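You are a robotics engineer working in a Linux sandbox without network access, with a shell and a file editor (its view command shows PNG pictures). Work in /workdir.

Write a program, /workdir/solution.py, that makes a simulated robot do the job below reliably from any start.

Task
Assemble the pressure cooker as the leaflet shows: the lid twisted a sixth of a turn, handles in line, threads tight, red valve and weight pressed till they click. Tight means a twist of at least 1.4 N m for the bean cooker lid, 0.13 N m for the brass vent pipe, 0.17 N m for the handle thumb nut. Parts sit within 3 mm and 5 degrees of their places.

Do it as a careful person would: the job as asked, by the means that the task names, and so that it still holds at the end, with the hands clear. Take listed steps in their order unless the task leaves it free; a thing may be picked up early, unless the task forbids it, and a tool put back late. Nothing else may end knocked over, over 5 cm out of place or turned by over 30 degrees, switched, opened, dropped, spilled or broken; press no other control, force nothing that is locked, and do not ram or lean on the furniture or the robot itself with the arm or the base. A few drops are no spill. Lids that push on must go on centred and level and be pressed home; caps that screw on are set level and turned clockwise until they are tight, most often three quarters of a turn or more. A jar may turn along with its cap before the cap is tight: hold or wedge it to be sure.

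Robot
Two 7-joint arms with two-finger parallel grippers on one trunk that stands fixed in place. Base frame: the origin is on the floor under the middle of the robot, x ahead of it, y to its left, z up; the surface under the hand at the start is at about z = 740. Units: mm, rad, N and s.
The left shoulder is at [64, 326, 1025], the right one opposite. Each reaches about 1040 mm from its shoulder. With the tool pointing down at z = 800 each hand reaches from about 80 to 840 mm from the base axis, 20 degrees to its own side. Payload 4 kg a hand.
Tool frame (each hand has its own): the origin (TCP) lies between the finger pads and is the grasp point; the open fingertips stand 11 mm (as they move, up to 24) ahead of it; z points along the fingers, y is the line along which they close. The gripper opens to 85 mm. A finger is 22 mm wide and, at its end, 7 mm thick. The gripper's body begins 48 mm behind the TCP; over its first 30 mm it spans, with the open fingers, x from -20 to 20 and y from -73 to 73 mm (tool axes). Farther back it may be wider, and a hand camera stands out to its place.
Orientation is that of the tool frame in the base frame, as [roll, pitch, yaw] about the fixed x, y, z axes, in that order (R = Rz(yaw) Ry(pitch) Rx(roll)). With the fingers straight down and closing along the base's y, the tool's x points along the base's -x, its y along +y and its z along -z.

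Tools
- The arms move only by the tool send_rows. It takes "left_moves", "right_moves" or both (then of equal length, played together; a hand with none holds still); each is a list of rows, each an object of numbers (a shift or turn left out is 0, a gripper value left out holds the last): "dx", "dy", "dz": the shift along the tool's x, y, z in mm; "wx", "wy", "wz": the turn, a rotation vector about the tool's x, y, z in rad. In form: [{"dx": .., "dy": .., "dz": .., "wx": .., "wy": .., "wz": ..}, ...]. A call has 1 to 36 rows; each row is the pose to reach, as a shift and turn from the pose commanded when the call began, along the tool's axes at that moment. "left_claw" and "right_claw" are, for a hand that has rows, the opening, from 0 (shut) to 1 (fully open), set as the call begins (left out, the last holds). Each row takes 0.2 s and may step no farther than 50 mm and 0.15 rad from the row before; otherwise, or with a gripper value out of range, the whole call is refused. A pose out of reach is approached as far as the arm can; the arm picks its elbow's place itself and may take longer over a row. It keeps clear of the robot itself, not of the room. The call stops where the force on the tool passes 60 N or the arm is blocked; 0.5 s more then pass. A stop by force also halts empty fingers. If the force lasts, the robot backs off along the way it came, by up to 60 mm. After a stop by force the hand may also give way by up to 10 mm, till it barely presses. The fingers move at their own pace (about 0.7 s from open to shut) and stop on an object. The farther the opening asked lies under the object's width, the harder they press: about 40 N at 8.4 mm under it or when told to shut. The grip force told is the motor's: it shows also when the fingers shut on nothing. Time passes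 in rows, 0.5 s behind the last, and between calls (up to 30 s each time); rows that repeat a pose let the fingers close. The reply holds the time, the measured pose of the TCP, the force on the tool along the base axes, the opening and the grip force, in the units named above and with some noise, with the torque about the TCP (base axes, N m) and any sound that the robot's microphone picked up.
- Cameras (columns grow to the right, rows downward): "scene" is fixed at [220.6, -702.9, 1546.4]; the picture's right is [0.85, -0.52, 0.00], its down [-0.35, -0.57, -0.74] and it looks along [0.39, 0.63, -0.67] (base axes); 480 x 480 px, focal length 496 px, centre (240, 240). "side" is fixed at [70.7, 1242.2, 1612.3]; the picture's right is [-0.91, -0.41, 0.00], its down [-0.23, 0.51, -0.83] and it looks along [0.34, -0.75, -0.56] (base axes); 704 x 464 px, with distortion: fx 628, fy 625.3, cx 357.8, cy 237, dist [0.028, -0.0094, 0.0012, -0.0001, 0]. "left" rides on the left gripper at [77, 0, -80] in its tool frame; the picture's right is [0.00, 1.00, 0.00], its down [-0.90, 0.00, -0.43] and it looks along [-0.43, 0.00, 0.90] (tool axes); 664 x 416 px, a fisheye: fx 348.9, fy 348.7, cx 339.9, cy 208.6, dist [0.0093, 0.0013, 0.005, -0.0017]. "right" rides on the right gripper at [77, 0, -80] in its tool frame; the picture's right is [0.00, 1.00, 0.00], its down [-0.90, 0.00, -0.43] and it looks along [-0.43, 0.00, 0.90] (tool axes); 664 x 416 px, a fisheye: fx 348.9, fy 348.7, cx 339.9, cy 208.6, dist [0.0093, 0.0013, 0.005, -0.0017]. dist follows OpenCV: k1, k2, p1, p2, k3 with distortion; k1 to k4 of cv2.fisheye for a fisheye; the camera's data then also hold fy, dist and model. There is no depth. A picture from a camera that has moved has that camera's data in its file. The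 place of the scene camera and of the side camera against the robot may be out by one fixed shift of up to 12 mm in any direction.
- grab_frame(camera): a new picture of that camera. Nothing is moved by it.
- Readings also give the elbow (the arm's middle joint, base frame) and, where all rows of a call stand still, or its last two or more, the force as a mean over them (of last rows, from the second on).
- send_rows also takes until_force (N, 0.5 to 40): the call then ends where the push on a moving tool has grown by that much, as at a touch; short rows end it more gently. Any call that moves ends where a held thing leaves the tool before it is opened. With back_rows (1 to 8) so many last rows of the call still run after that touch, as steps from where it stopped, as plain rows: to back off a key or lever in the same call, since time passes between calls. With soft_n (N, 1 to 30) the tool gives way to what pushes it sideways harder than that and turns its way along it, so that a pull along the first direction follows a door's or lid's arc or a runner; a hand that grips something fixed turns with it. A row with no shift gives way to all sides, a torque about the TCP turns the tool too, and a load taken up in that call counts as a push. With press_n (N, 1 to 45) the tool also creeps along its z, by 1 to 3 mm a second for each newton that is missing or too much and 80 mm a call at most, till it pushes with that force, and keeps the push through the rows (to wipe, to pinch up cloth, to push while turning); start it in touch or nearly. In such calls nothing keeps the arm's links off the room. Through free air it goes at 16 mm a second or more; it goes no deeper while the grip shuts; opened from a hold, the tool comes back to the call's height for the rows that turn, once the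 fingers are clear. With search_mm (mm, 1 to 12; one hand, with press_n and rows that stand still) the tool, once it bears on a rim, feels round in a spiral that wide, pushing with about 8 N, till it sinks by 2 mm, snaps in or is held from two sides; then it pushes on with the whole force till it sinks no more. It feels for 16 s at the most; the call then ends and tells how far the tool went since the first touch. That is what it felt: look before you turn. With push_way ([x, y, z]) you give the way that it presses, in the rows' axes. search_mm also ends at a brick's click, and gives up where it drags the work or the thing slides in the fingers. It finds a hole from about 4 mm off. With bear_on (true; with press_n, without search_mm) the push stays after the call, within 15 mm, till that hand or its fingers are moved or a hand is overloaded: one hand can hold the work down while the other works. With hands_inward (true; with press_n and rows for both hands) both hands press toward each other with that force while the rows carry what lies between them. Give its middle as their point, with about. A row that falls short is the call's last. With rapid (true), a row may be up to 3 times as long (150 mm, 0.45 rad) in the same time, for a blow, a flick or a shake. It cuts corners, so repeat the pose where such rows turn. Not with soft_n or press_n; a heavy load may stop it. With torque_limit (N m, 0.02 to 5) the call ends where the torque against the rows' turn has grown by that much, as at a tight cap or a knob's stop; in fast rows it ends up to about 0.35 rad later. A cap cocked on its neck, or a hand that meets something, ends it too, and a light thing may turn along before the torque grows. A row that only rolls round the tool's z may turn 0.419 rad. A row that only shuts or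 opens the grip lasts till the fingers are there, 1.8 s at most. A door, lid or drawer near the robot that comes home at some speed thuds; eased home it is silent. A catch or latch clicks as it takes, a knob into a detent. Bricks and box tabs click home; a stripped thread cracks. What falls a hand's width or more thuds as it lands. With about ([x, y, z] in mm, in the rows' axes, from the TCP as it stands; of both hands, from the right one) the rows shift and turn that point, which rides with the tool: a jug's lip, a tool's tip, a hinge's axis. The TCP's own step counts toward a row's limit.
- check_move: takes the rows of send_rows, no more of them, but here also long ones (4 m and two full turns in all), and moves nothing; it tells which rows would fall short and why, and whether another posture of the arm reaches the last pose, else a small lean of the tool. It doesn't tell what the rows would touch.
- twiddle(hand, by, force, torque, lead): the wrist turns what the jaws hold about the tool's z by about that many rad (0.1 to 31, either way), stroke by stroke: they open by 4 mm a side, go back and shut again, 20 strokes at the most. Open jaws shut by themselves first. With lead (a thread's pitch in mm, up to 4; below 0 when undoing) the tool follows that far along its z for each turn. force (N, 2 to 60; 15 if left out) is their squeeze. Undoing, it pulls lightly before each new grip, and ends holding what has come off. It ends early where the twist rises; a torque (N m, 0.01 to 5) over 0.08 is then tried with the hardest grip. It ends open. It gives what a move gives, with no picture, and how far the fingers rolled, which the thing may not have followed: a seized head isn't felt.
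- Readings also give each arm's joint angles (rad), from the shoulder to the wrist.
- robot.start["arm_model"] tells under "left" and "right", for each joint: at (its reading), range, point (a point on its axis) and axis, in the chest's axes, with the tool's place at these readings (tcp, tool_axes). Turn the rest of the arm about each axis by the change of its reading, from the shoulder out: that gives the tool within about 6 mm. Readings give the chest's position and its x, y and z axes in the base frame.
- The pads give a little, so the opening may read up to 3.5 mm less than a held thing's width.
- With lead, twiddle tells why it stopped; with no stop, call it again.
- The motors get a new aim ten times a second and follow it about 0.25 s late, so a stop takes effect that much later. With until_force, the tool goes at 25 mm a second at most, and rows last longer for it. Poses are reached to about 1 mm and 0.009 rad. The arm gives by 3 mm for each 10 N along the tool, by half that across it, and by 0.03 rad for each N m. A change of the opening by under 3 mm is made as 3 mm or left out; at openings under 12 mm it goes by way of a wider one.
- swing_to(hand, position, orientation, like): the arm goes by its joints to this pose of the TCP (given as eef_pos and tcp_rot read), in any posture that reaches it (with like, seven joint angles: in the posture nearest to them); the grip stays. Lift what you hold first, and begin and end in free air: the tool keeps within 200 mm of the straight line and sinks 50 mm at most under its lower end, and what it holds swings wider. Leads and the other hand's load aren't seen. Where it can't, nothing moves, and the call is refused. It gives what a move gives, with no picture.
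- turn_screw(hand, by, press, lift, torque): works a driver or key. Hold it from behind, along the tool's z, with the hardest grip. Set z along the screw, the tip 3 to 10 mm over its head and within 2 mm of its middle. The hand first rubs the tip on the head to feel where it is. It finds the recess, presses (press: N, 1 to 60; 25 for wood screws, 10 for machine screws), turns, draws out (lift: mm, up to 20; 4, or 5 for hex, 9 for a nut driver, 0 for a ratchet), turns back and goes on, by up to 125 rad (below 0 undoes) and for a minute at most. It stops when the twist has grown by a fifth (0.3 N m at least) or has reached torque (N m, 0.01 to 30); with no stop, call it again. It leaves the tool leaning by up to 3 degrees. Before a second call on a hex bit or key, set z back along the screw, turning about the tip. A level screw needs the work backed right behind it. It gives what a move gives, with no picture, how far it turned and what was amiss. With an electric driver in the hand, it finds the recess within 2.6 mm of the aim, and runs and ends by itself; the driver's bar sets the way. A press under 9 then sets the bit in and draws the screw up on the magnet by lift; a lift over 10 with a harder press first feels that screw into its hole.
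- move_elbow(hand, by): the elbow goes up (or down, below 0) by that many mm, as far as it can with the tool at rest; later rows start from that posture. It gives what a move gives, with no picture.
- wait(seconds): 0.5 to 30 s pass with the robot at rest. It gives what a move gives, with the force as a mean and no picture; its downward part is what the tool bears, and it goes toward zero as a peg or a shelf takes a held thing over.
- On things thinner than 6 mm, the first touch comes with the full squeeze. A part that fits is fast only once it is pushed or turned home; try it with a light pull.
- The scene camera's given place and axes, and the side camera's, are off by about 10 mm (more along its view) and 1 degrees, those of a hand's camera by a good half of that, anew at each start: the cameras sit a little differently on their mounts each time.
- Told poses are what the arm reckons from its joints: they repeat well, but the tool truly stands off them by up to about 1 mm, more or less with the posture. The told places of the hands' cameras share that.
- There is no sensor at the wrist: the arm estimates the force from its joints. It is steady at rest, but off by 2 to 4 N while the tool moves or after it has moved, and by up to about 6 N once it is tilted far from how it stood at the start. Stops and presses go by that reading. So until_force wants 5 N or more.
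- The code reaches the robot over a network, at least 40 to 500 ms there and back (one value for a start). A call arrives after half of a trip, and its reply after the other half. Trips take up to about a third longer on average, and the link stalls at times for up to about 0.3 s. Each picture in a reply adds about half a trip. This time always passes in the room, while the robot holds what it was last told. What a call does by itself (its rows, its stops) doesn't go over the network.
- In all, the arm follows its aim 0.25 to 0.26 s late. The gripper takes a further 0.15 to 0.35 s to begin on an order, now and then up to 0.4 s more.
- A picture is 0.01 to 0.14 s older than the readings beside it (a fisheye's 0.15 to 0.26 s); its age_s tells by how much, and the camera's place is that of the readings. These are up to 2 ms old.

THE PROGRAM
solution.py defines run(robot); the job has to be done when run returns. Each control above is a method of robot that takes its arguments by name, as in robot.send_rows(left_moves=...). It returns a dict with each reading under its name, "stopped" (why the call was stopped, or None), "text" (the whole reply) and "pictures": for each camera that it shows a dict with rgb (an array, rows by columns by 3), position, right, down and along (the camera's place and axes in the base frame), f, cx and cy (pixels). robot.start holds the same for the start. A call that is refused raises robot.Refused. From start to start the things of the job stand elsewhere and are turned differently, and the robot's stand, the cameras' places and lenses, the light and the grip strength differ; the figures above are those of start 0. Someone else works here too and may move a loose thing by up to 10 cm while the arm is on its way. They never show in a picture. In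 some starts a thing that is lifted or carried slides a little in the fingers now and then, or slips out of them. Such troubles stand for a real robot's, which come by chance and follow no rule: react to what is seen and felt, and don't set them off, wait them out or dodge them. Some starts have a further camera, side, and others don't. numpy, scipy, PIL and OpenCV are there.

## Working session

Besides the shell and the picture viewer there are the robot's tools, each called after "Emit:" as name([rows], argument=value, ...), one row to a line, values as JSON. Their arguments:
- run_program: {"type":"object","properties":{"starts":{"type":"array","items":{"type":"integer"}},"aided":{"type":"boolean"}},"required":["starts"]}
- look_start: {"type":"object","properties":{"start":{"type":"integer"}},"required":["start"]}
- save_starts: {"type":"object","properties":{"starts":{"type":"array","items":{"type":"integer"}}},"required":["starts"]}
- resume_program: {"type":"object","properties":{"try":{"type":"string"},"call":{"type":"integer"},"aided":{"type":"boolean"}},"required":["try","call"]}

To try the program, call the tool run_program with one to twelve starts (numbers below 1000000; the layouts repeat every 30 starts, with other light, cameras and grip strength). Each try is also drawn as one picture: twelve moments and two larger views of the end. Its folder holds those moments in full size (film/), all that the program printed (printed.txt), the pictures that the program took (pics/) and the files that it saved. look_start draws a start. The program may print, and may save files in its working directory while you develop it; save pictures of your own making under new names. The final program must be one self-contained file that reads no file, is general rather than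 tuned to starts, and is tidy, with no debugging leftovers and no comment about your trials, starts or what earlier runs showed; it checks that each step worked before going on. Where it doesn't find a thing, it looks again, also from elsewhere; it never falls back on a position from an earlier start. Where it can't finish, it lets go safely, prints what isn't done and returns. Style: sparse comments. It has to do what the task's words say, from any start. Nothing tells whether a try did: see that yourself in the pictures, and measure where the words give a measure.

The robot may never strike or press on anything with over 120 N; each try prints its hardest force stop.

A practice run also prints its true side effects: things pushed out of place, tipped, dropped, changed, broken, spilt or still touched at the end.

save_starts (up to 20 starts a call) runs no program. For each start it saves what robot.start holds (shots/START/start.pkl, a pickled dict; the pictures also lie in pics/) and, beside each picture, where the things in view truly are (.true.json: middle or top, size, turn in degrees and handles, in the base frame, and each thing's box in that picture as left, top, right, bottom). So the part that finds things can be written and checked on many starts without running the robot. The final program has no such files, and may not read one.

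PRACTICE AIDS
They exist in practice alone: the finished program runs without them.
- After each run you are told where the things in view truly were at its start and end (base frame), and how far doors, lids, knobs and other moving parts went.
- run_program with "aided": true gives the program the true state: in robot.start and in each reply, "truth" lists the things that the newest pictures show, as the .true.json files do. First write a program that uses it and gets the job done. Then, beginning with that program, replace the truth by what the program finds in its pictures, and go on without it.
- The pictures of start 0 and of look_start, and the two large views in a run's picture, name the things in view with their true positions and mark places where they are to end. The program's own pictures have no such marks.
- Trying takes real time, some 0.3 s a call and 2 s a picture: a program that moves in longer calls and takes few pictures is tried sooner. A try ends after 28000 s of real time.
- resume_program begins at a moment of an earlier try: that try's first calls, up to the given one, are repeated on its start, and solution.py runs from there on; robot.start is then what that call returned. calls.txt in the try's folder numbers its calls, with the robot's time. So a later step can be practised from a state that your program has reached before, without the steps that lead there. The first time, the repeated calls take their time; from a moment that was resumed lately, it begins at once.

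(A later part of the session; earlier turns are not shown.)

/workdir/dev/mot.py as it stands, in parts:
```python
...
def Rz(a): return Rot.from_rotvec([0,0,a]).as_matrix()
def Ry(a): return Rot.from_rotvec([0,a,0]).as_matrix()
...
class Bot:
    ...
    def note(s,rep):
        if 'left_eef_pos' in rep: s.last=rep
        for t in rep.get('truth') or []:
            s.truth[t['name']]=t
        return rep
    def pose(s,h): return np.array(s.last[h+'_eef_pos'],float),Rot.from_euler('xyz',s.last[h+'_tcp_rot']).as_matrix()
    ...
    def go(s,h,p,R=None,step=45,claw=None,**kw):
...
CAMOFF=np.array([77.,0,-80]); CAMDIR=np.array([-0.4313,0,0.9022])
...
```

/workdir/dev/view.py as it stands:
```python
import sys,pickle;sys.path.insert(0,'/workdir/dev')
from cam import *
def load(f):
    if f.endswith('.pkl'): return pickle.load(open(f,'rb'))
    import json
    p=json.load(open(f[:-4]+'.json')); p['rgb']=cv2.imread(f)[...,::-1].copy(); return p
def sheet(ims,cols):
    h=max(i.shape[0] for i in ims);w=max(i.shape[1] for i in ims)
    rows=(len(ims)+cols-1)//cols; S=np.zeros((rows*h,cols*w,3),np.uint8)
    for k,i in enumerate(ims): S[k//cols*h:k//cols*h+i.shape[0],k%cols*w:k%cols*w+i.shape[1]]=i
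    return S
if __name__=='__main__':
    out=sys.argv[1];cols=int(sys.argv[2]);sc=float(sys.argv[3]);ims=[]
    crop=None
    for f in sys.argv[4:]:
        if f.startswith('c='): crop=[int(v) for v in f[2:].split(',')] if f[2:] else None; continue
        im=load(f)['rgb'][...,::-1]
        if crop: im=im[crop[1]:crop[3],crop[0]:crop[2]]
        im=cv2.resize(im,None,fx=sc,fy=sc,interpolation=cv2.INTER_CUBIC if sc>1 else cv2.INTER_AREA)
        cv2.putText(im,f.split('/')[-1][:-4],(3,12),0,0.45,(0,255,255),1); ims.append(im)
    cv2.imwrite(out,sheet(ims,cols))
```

View /workdir/v/a.png

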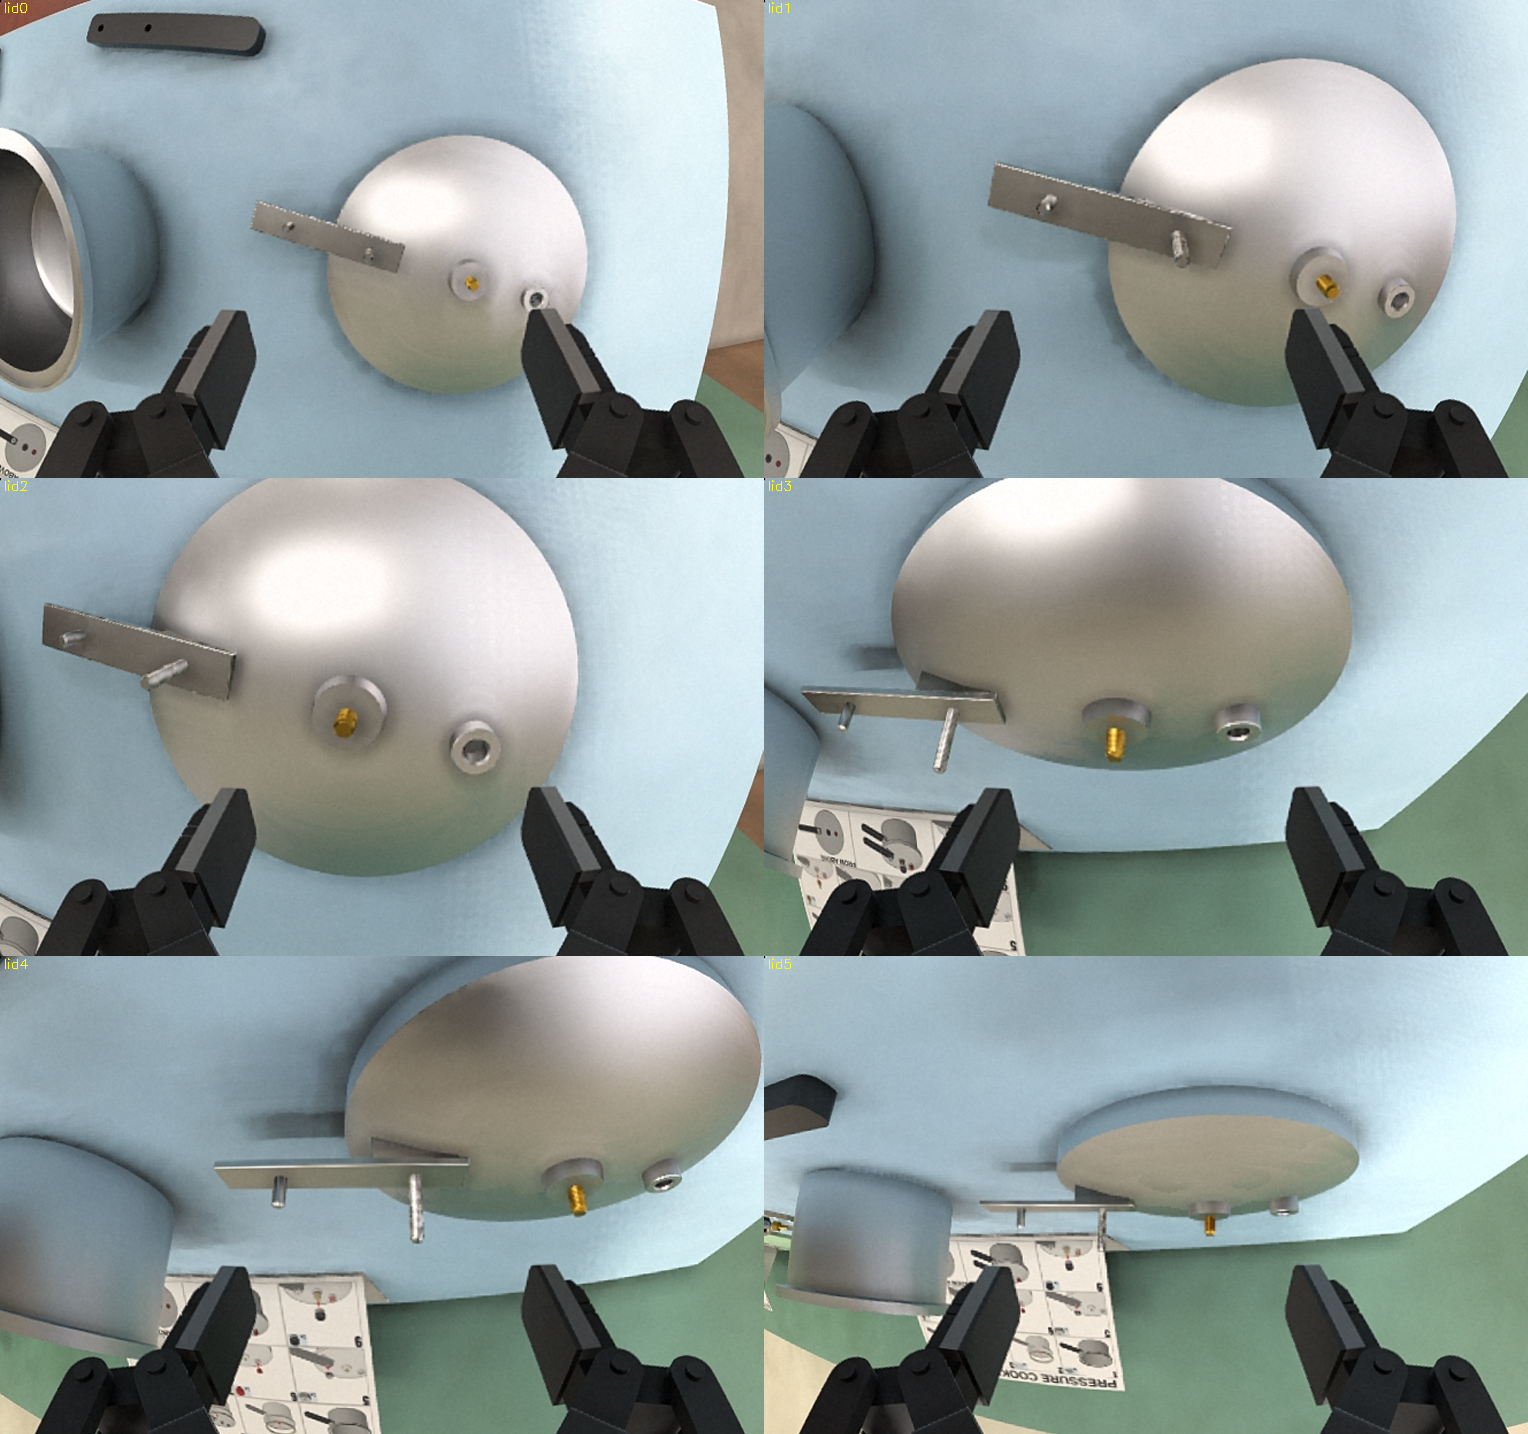

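View /workdir/v/b.png

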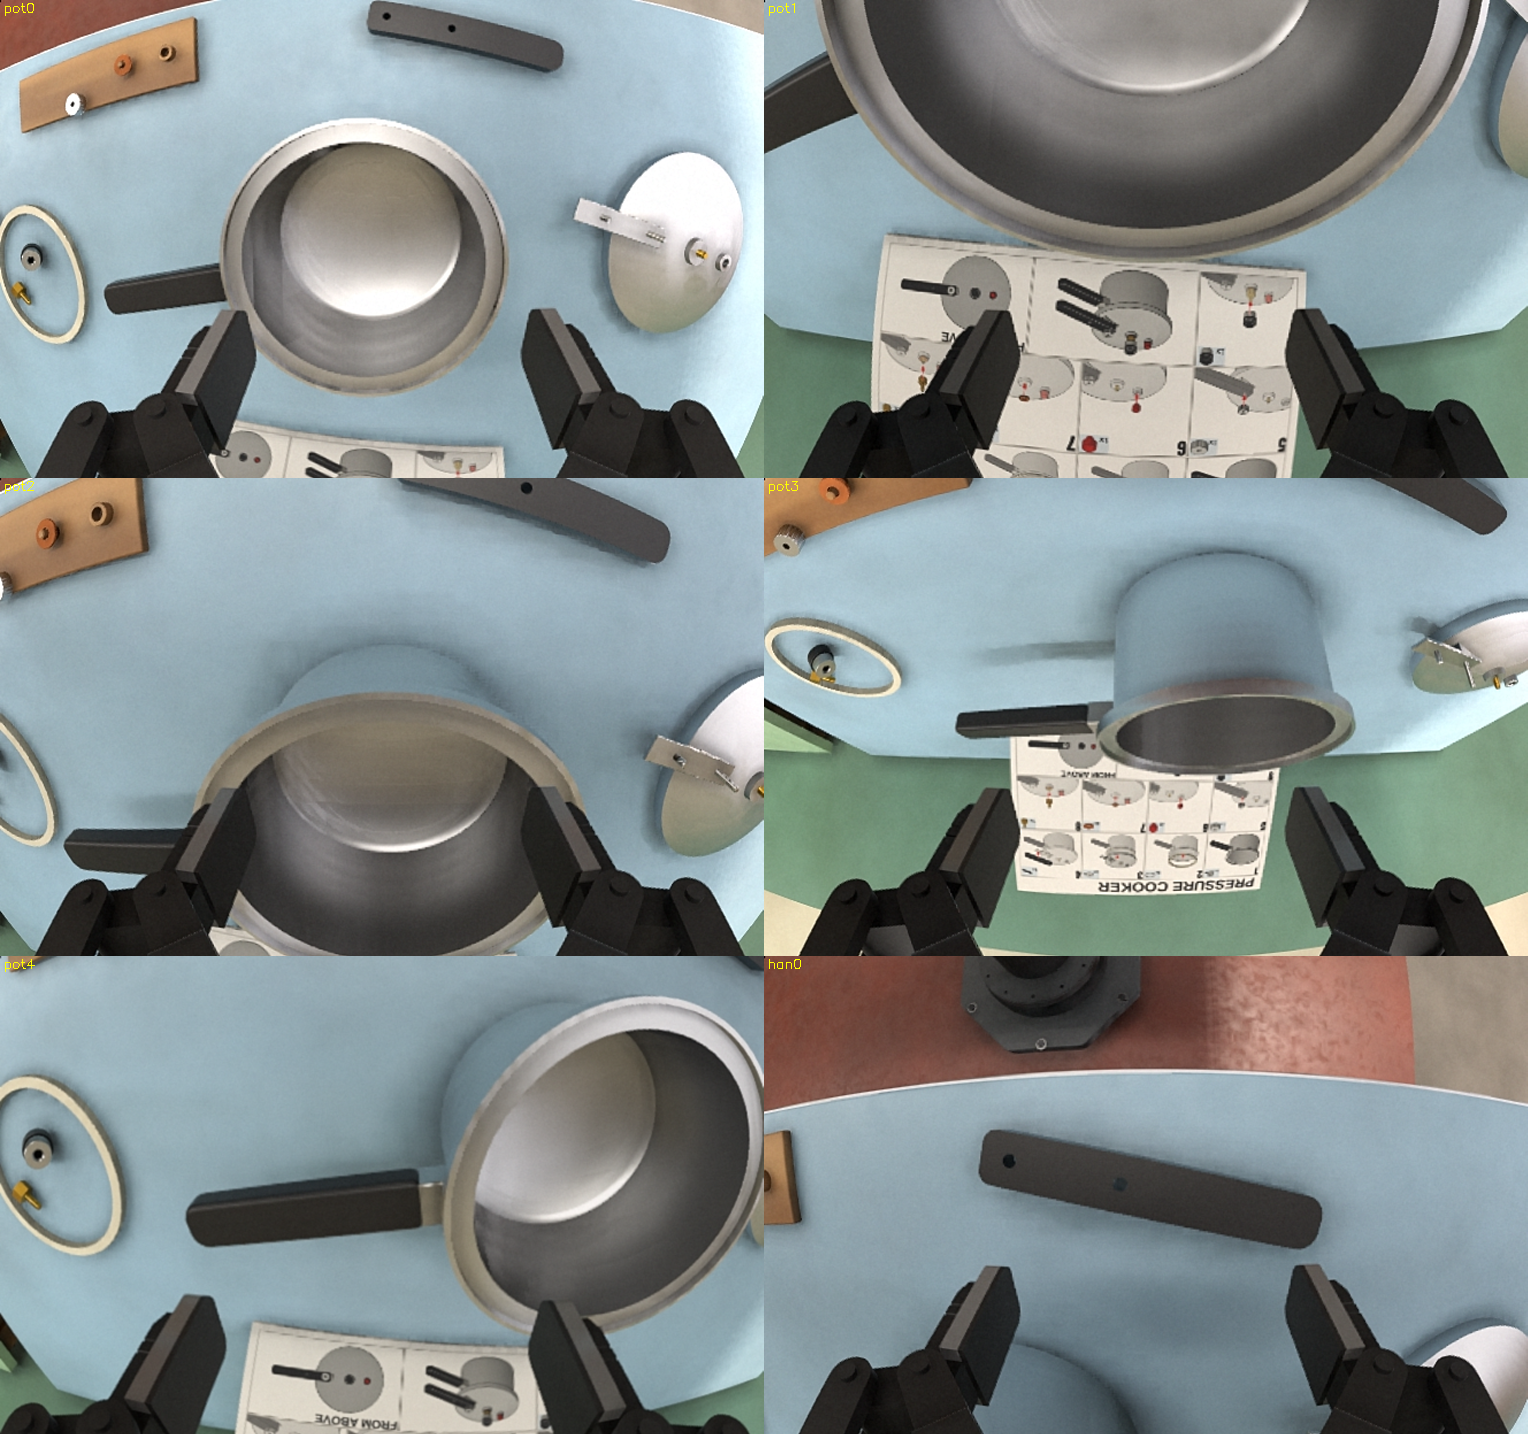

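View /workdir/v/c.png

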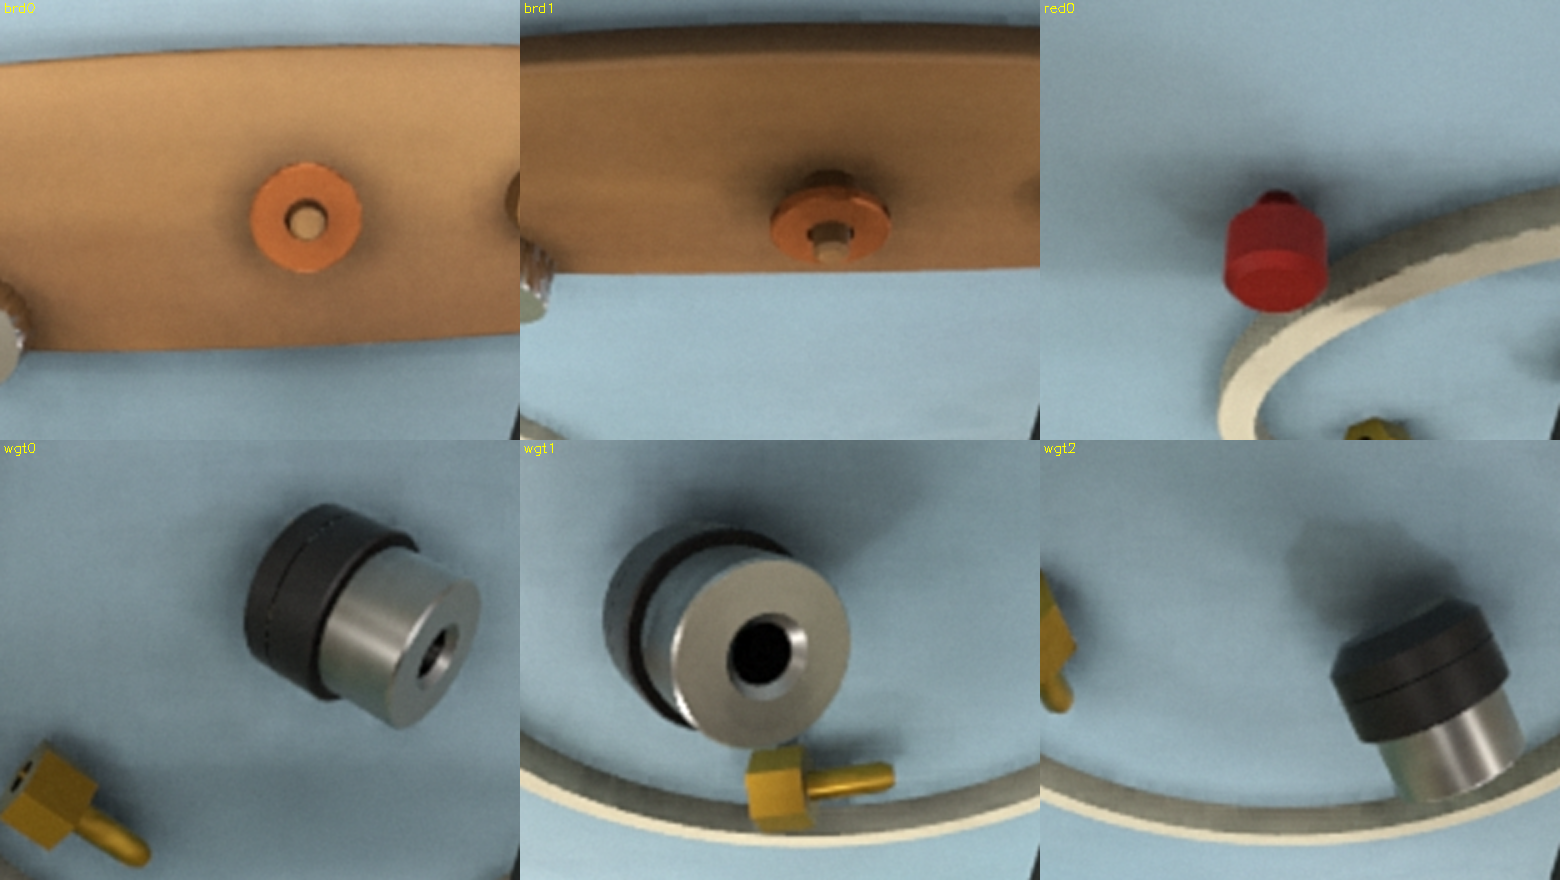

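Emit:
save_starts(starts=[30,31,62,93,1004,1235,2406,5017,10008,20019,33330,44441,123452,234563,345674,456785,567896,678907,789018,999999])

```text
shots/30: start.pkl, pics/000_scene.true.json, pics/000_right.true.json, pics/000_left.true.json, pics/000_side.true.json
shots/31: start.pkl, pics/000_scene.true.json, pics/000_right.true.json, pics/000_left.true.json, pics/000_side.true.json
shots/62: start.pkl, pics/000_scene.true.json, pics/000_right.true.json, pics/000_left.true.json, pics/000_side.true.json
shots/93: start.pkl, pics/000_scene.true.json, pics/000_right.true.json, pics/000_left.true.json, pics/000_side.true.json
shots/1004: start.pkl, pics/000_scene.true.json, pics/000_right.true.json, pics/000_left.true.json, pics/000_side.true.json
shots/1235: start.pkl, pics/000_scene.true.json, pics/000_right.true.json, pics/000_left.true.json, pics/000_side.true.json
shots/2406: start.pkl, pics/000_scene.true.json, pics/000_right.true.json, pics/000_left.true.json, pics/000_side.true.json
shots/5017: start.pkl, pics/000_scene.true.json, pics/000_right.true.json, pics/000_left.true.json, pics/000_side.true.json
shots/10008: start.pkl, pics/000_scene.true.json, pics/000_right.true.json, pics/000_left.true.json, pics/000_side.true.json
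shots/20019: start.pkl, pics/000_scene.true.json, pics/000_right.true.json, pics/000_left.true.json, pics/000_side.true.json
shots/33330: start.pkl, pics/000_scene.true.json, pics/000_right.true.json, pics/000_left.true.json, pics/000_side.true.json
shots/44441: start.pkl, pics/000_scene.true.json, pics/000_right.true.json, pics/000_left.true.json, pics/000_side.true.json
shots/123452: start.pkl, pics/000_scene.true.json, pics/000_right.true.json, pics/000_left.true.json, pics/000_side.true.json
shots/234563: start.pkl, pics/000_scene.true.json, pics/000_right.true.json, pics/000_left.true.json, pics/000_side.true.json
shots/345674: start.pkl, pics/000_scene.true.json, pics/000_right.true.json, pics/000_left.true.json, pics/000_side.true.json
shots/456785: start.pkl, pics/000_scene.true.json, pics/000_right.true.json, pics/000_left.true.json, pics/000_side.true.json
shots/567896: start.pkl, pics/000_scene.true.json, pics/000_right.true.json, pics/000_left.true.json, pics/000_side.true.json
shots/678907: start.pkl, pics/000_scene.true.json, pics/000_right.true.json, pics/000_left.true.json, pics/000_side.true.json
shots/789018: start.pkl, pics/000_scene.true.json, pics/000_right.true.json, pics/000_left.true.json, pics/000_side.true.json
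shots/999999: start.pkl, pics/000_scene.true.json, pics/000_right.true.json, pics/000_left.true.json, pics/000_side.true.json
```

```bash
cd /workdir; python3 dev/view.py v/a.png 5 0.5 $(for s in $(seq 0 29); do echo shots/$s/pics/000_right.png; done); python3 dev/view.py v/b.png 5 0.5 $(for s in 30 31 62 93 1004 1235 2406 5017 10008 20019 33330 44441 123452 234563 345674 456785 567896 678907 789018 999999; do echo shots/$s/pics/000_right.png; done)
python3 - <<'E'
import pickle,json,glob
for s in [0,1,30,31,62,93,1004,1235,2406,5017,10008,20019,33330,44441,123452,234563,345674,456785,567896,678907,789018,999999]:
    d=pickle.load(open(f'shots/{s}/start.pkl','rb'));P=d['pictures']
    th={t['name']:t for f in glob.glob(f'shots/{s}/pics/*.true.json') for t in json.load(open(f))['things']}
    print(s,s%30,list(P),P['right']['f'],P['right']['cx'],P['right']['rgb'].shape,P['scene']['f'],P['scene']['position'],d['right_eef_pos'],th['bean cooker pot']['centre'],th['valve weight']['centre'],th['valve weight']['tilt'])
E
```

```text
0 0 ['scene', 'right', 'left', 'side'] 348.9 339.9 (416, 664, 3) 495.6 [ 220.6 -702.9 1546.4] [431.2, -159.8, 1094.5] [642.0, 86.0, 801.0] [642.0, -290.0, 759.0] 134
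1 1 ['scene', 'right', 'left', 'side'] 348.9 339.9 (416, 664, 3) 659.4 [ 290.7 1278.8 2153.4] [484.8, -245.9, 1039.6] [689.0, 6.0, 801.0] [627.0, -491.0, 756.0] 0
30 0 ['scene', 'right', 'left', 'side'] 348.9 339.9 (416, 664, 3) 528.5 [ 164.4 -650.  1580.7] [445.4, -114.1, 1128.0] [642.0, 86.0, 801.0] [642.0, -290.0, 759.0] 134
31 1 ['scene', 'right', 'left', 'side'] 348.9 339.9 (416, 664, 3) 604.0 [ 477.9 1087.4 1801.8] [492.9, -229.1, 1034.2] [689.0, 6.0, 801.0] [627.0, -491.0, 756.0] 0
62 2 ['scene', 'right', 'left', 'side'] 348.9 339.9 (416, 664, 3) 537.9 [ 243.4  844.3 1482.5] [432.0, -157.7, 1112.9] [708.0, -99.0, 801.0] [472.0, -138.0, 756.0] 0
93 3 ['scene', 'right', 'left', 'side'] 348.9 339.9 (416, 664, 3) 625.0 [ 583.9 1117.8 1818.9] [424.4, -177.2, 1109.1] [745.0, -20.0, 801.0] [573.0, -445.0, 756.0] 0
1004 14 ['scene', 'right', 'left', 'side'] 348.9 339.9 (416, 664, 3) 424.3 [ 283.2 -723.5 1557.1] [434.3, -150.7, 1070.3] [721.0, 109.0, 801.0] [567.0, -248.0, 766.0] 0
1235 5 ['scene', 'right', 'left', 'side'] 348.9 339.9 (416, 664, 3) 488.5 [ 401.3 -797.  1689.3] [463.5, -284.0, 1082.9] [651.0, -19.0, 801.0] [863.0, -230.0, 759.0] 134
2406 6 ['scene', 'right', 'left', 'side'] 348.9 339.9 (416, 664, 3) 504.8 [ 494.3 -897.7 1498.2] [420.9, -185.7, 1092.5] [650.0, -82.0, 801.0] [591.0, -317.0, 756.0] 180
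5017 7 ['scene', 'right', 'left', 'side'] 348.9 339.9 (416, 664, 3) 513.5 [  81.  -707.3 1309.3] [443.0, -124.0, 1096.5] [621.0, 5.0, 801.0] [696.0, -383.0, 766.0] 0
10008 18 ['scene', 'right', 'left', 'side'] 348.9 339.9 (416, 664, 3) 659.4 [  499.9 -1150.8  1918. ] [478.1, -259.2, 1040.4] [693.0, -136.0, 801.0] [779.0, -555.0, 756.0] 0
20019 9 ['scene', 'right', 'left', 'side'] 348.9 339.9 (416, 664, 3) 532.5 [ 183.6 -512.6 1785.1] [331.5, -548.1, 1059.5] [759.0, 65.0, 801.0] [549.0, -268.0, 766.0] 0
33330 0 ['scene', 'right', 'left', 'side'] 348.9 339.9 (416, 664, 3) 569.5 [  52.7 1015.8 1125.1] [500.1, -211.6, 1031.0] [642.0, 86.0, 801.0] [642.0, -290.0, 759.0] 134
44441 11 ['scene', 'right', 'left', 'side'] 348.9 339.9 (416, 664, 3) 539.9 [ 215.5 -822.5 1672.6] [467.7, -277.5, 1094.5] [701.0, -138.0, 801.0] [793.0, -377.0, 756.0] 0
123452 2 ['scene', 'right', 'left', 'side'] 348.9 339.9 (416, 664, 3) 559.9 [ 198.6  776.1 1555.2] [430.2, -162.0, 1128.7] [708.0, -99.0, 801.0] [472.0, -138.0, 756.0] 0
234563 23 ['scene', 'right', 'left', 'side'] 348.9 339.9 (416, 664, 3) 572.8 [ 222.4 -595.9 1699.1] [448.8, -100.5, 1110.1] [696.0, 11.0, 801.0] [483.0, -307.0, 756.0] 0
345674 14 ['scene', 'right', 'left', 'side'] 348.9 339.9 (416, 664, 3) 659.4 [  107.8 -1155.8  2172.1] [436.6, -141.9, 1083.7] [721.0, 109.0, 801.0] [567.0, -249.0, 766.0] 0
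456785 5 ['scene', 'right', 'left', 'side'] 348.9 339.9 (416, 664, 3) 587.5 [ 104.3  877.9 1510. ] [405.8, -215.9, 1096.7] [651.0, -19.0, 801.0] [863.0, -230.0, 759.0] 134
567896 26 ['scene', 'right', 'left', 'side'] 348.9 339.9 (416, 664, 3) 483.7 [ 564.3 -717.3 1597.4] [395.1, -235.2, 1102.8] [612.0, -44.0, 801.0] [561.0, -414.0, 766.0] 0
678907 7 ['scene', 'right', 'left', 'side'] 348.9 339.9 (416, 664, 3) 659.4 [ 341.3 1109.1 1712.5] [437.9, -138.5, 1048.5] [621.0, 5.0, 801.0] [696.0, -383.0, 766.0] 0
789018 18 ['scene', 'right', 'left', 'side'] 348.9 339.9 (416, 664, 3) 535.4 [ 468.5 -854.5 1712.8] [467.7, -276.8, 1059.0] [693.0, -136.0, 801.0] [779.0, -555.0, 756.0] 0
999999 9 ['scene', 'right', 'left', 'side'] 348.9 339.9 (416, 664, 3) 423.2 [ 491.4  800.1 1693.3] [443.2, -123.4, 1096.2] [759.0, 65.0, 801.0] [549.0, -268.0, 766.0] 0
```

View /workdir/v/a.png

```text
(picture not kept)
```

View /workdir/v/b.png

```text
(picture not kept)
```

```bash
cd /workdir; cat > dev/kin.py <<'E'
import numpy as np, pickle, math
from scipy.spatial.transform import Rotation as Rot
from scipy.optimize import least_squares
class Kin:
    def __init__(s,m):
        s.at=np.array(m['at']);s.pt=np.array(m['point'])+[0,0,1025];s.ax=np.array(m['axis']);s.ax/=np.linalg.norm(s.ax,axis=1)[:,None]
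        s.tcp=np.array(m['tcp'])+[0,0,1025];s.R=Rot.from_matrix(np.array(m['tool_axes']).T).as_matrix();s.rng=np.array(m['range'])
    def fk(s,q):
        R=np.eye(3);t=np.zeros(3);pts=[];axs=[]
        M=Rot.from_rotvec(s.ax*(q-s.at)[:,None]).as_matrix()
        for i in range(7):
            pts.append(R@s.pt[i]+t);axs.append(R@s.ax[i])
            t=t+R@(s.pt[i]-M[i]@s.pt[i]);R=R@M[i]
        return R@s.tcp+t,R@s.R,np.array(pts),np.array(axs)
    def ik(s,p,R,q0,w=0.02):
        def f(q):
            a,B,_,_=s.fk(q)
            return np.r_[(a-p)/10,Rot.from_matrix(B@R.T).as_rotvec()*30,w*(q-q0)]
        r=least_squares(f,np.clip(q0,s.rng[:,0]+.03,s.rng[:,1]-.03),bounds=(s.rng[:,0]+.02,s.rng[:,1]-.02))
        return r.x,np.linalg.norm(r.fun[:6])*10
if __name__=='__main__':
    np.set_printoptions(precision=2,suppress=True,linewidth=150)
    d=pickle.load(open('/workdir/shots/1/start.pkl','rb'))
    for h in ('left','right'):
        k=Kin(d['arm_model'][h]); p,R,pts,axs=k.fk(np.zeros(7)); print(h,p,R,pts,axs,sep='\n')
    import json,glob
    for s in range(30):
        th={t['name']:t for f in glob.glob(f'/workdir/shots/{s}/pics/*.true.json') for t in json.load(open(f))['things']}
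        def c(n,o):
            t=th[n];a=math.radians(t['yaw']);return np.array(t['centre'][:2])-o*np.array([math.cos(a),math.sin(a)])
        P=c('bean cooker pot',71.5);L=c('bean cooker lid',29)
        D=lambda x:(int(np.hypot(x[0]-60,x[1]-330)),int(np.hypot(x[0]-60,x[1]+330)))
        print(s,'pot',P.round(),D(P),'lid',L.round(),D(L),'ring',D(c('cooker sealing ring',0))[1],'han',D(c('cooker lid handle',0)),[D(c(n,0)) for n in ('handle thumb nut','red safety valve','brass vent pipe','valve weight','valve washer')])
E
python3 dev/kin.py
```

```text
left
[  60.02  328.65 2069.6 ]
[[-1. -0.  0.]
 [ 0. -1. -0.]
 [ 0. -0.  1.]]
[[  60.    330.    896.6 ]
 [  59.97  335.39 1025.  ]
 [  60.05  341.74 1235.44]
 [  60.01  335.39 1445.77]
 [  60.04  329.03 1654.21]
 [  60.05  328.82 1760.1 ]
 [  60.    328.65 1927.5 ]]
[[ 0.  0. -1.]
 [ 0.  1.  0.]
 [ 0. -0.  1.]
 [ 0.  1. -0.]
 [ 0.  0.  1.]
 [ 0.  1.  0.]
 [ 0. -0.  1.]]
right
[  59.94 -328.59 2069.6 ]
[[-1.  0. -0.]
 [-0. -1.  0.]
 [-0.  0.  1.]]
[[  60.   -330.    896.6 ]
 [  60.01 -335.33 1025.  ]
 [  60.02 -341.72 1235.34]
 [  60.02 -335.31 1445.76]
 [  59.99 -328.9  1654.16]
 [  60.03 -328.73 1760.1 ]
 [  60.01 -328.61 1927.5 ]]
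[[ 0.  0.  1.]
 [ 0.  1.  0.]
 [ 0. -0. -1.]
 [ 0.  1.  0.]
 [ 0. -0. -1.]
 [ 0.  1. -0.]
 [ 0. -0. -1.]]
0 pot [632. 157.] (597, 751) lid [656. 509.] (622, 1029) ring 613 han (391, 699) [(647, 436), (886, 527), (930, 640), (850, 583), (569, 443)]
1 pot [698.  77.] (686, 756) lid [755. 406.] (698, 1012) ring 627 han (473, 668) [(767, 411), (916, 581), (971, 643), (997, 589), (632, 472)]
2 pot [719. -28.] (750, 724) lid [704. 344.] (643, 932) ring 725 han (494, 584) [(853, 421), (673, 403), (1105, 804), (623, 454), (733, 462)]
3 pot [762.  49.] (756, 798) lid [753. 391.] (695, 1000) ring 674 han (532, 647) [(949, 603), (966, 680), (897, 634), (929, 525), (659, 529)]
4 pot [600.  40.] (613, 654) lid [625. 388.] (568, 913) ring 651 han (430, 563) [(556, 418), (826, 700), (901, 530), (502, 448), (679, 413)]
5 pot [658.  52.] (659, 710) lid [683. 382.] (625, 946) ring 768 han (445, 556) [(894, 544), (889, 449), (708, 383), (978, 809), (645, 417)]
6 pot [650. -10.] (681, 670) lid [719. 285.] (661, 901) ring 644 han (480, 600) [(946, 546), (877, 755), (924, 657), (837, 531), (726, 446)]
7 pot [625.  76.] (619, 695) lid [643. 380.] (585, 919) ring 582 han (380, 665) [(763, 358), (537, 506), (829, 480), (955, 638), (624, 445)]
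8 pot [732. -60.] (776, 724) lid [698. 249.] (643, 861) ring 699 han (592, 595) [(988, 686), (687, 482), (1024, 633), (968, 510), (811, 482)]
9 pot [750. 136.] (717, 832) lid [699. 483.] (657, 1033) ring 719 han (536, 769) [(995, 722), (888, 634), (548, 569), (772, 492), (666, 547)]
10 pot [715. 183.] (671, 832) lid [650. 553.] (630, 1061) ring 647 han (465, 745) [(642, 434), (780, 403), (790, 490), (939, 633), (622, 512)]
11 pot [695. -67.] (748, 687) lid [721. 179.] (678, 834) ring 734 han (576, 544) [(942, 508), (985, 682), (1020, 563), (1018, 734), (736, 477)]
12 pot [650. -60.] (707, 648) lid [697. 207.] (649, 833) ring 730 han (481, 639) [(1092, 628), (785, 391), (850, 400), (944, 647), (773, 456)]
13 pot [699.  36.] (702, 736) lid [758. 348.] (698, 973) ring 637 han (487, 688) [(1065, 786), (801, 566), (834, 401), (926, 683), (668, 497)]
14 pot [712. 180.] (669, 827) lid [787. 507.] (748, 1108) ring 752 han (487, 726) [(574, 551), (747, 601), (526, 595), (769, 513), (641, 548)]
15 pot [630.  80.] (622, 702) lid [647. 382.] (589, 922) ring 619 han (392, 681) [(776, 487), (746, 342), (486, 474), (854, 465), (624, 445)]
16 pot [650.  40.] (657, 696) lid [761. 412.] (705, 1020) ring 715 han (480, 793) [(892, 665), (562, 746), (954, 657), (786, 549), (703, 464)]
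17 pot [648. 129.] (621, 746) lid [638. 462.] (592, 980) ring 761 han (426, 745) [(499, 621), (418, 596), (695, 381), (727, 483), (578, 442)]
18 pot [686. -65.] (739, 679) lid [693. 287.] (634, 884) ring 779 han (503, 654) [(582, 513), (874, 512), (740, 393), (1140, 753), (738, 439)]
19 pot [716.  85.] (700, 775) lid [711. 400.] (654, 977) ring 664 han (482, 611) [(941, 741), (669, 456), (942, 700), (582, 463), (639, 499)]
20 pot [651.  53.] (652, 704) lid [643. 353.] (583, 898) ring 602 han (516, 539) [(945, 652), (593, 436), (839, 398), (850, 481), (734, 395)]
21 pot [623.   1.] (652, 653) lid [623. 287.] (564, 835) ring 650 han (420, 603) [(843, 510), (846, 559), (918, 442), (500, 463), (726, 387)]
22 pot [650. -10.] (681, 670) lid [702. 305.] (642, 903) ring 701 han (469, 616) [(998, 566), (585, 533), (883, 731), (908, 687), (704, 468)]
23 pot [698.  82.] (684, 760) lid [740. 360.] (680, 969) ring 614 han (497, 648) [(767, 559), (421, 620), (923, 580), (764, 423), (612, 503)]
24 pot [650. -60.] (707, 648) lid [674. 246.] (619, 841) ring 656 han (502, 566) [(1038, 778), (962, 614), (1021, 606), (890, 568), (747, 433)]
25 pot [679. 127.] (651, 769) lid [645. 443.] (595, 969) ring 619 han (384, 658) [(775, 477), (904, 677), (877, 710), (857, 569), (601, 429)]
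26 pot [612.  28.] (629, 657) lid [688. 346.] (628, 923) ring 573 han (410, 629) [(518, 474), (931, 629), (817, 554), (896, 507), (672, 404)]
27 pot [667. -13.] (697, 684) lid [691. 293.] (632, 886) ring 667 han (524, 592) [(932, 490), (514, 504), (982, 650), (1061, 718), (705, 442)]
28 pot [640.  74.] (633, 706) lid [637. 373.] (578, 909) ring 602 han (396, 675) [(865, 495), (627, 376), (926, 676), (806, 550), (624, 445)]
29 pot [611.  47.] (618, 667) lid [658. 319.] (598, 882) ring 681 han (426, 607) [(836, 545), (1010, 632), (661, 352), (739, 476), (663, 426)]
```

```bash
cd /workdir; sed -n '/^class Kin/,/^if __name__/p' dev/kin.py | sed '$d' > dev/kin_c.py; cat >> dev/mot.py <<'E'
from scipy.optimize import least_squares
def tool(yaw,tilt=0):
    """camera side toward heading yaw (deg); tilt>0: the fingers lean toward the camera side"""
    return Rz(math.radians(yaw))@Ry(-math.radians(tilt))@np.diag([1.,-1,-1])
def aim(P,dist,yaw,tilt):
    R=tool(yaw,tilt); return np.asarray(P,float)-R@(CAMDIR*dist+CAMOFF),R
def home(b,h,p,R):
    k=Kin(b.r.start['arm_model'][h]); sg=1 if h=='right' else -1
    az=math.atan2(p[1]+330*sg,p[0]-60)
    q,e=k.ik(np.array(p,float),R,np.array([sg*az,0.5,0,1.2,0,1.4,0]))
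    rep=b.note(b.r.swing_to(hand=h,position=list(map(float,p)),orientation=list(map(float,Rot.from_matrix(R).as_euler('xyz'))),like=list(map(float,q))))
    print('home',h,np.round(q,2),e,rep[h+'_joint angles'],rep[h+'_eef_pos'],rep['clock'])
def still(b,h,claw=None,n=2,**kw):
    a={h+'_moves':[{}]*n}
    if claw is not None: a[h+'_claw']=claw
    return b.note(b.r.send_rows(**a,**kw))
def shot(b,h,name):
    rep=b.note(b.r.grab_frame(camera=h)); p=rep['pictures'][h]
    pickle.dump(dict(p,truth=list(b.truth.values()),pose=b.pose(h),gap=rep[h+'_finger_gap'],q=rep[h+'_joint angles']),open(name+'.pkl','wb'))
    return p
E
cat > dev/e3.py <<'E'
def run(robot):
    b=Bot(robot); T=b.truth
    home(b,'left',[450,420,1080],tool(0)); home(b,'right',[450,-420,1080],tool(0))
    W=np.array(T['valve washer']['centre']); H=np.array(T['cooker lid handle']['centre'])
    for h,sg in (('right',-1),('left',1)):
        b.go(h,[560,sg*330,1000],tool(0,25))
        for i,c in enumerate((1,.75,.5,.25,0,.5,1)):
            r=still(b,h,c,1); r=still(b,h,None,2); print(c,r[h+'_finger_gap'],r['clock']); shot(b,h,f'{h}_f{i}')
        C=np.array([W[0]+40,W[1]+(0 if h=='right' else 150),760])
        a0=15 if h=='right' else -30
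        for i,(d,yaw,tilt) in enumerate([(300,0,20),(300,-60,10),(300,-110,0),(380,-60,-15),(300,0,-10),(300,60,10),(300,110,0),(380,60,35),(300,0,40),(420,0,10)]):
            p,R=aim(C,d,a0+yaw,tilt); b.go(h,p,R); still(b,h); shot(b,h,f'{h}_v{i}'); print(b.last[h+'_joint angles'])
        b.go(h,[450,sg*420,1080],tool(0))
E
cat > dev/mk.sh <<'E'
cd /workdir; cat dev/cam.py dev/kin_c.py dev/mot.py dev/$1.py > solution.py
E
sh dev/mk.sh e3
```

```text
(no output)
```

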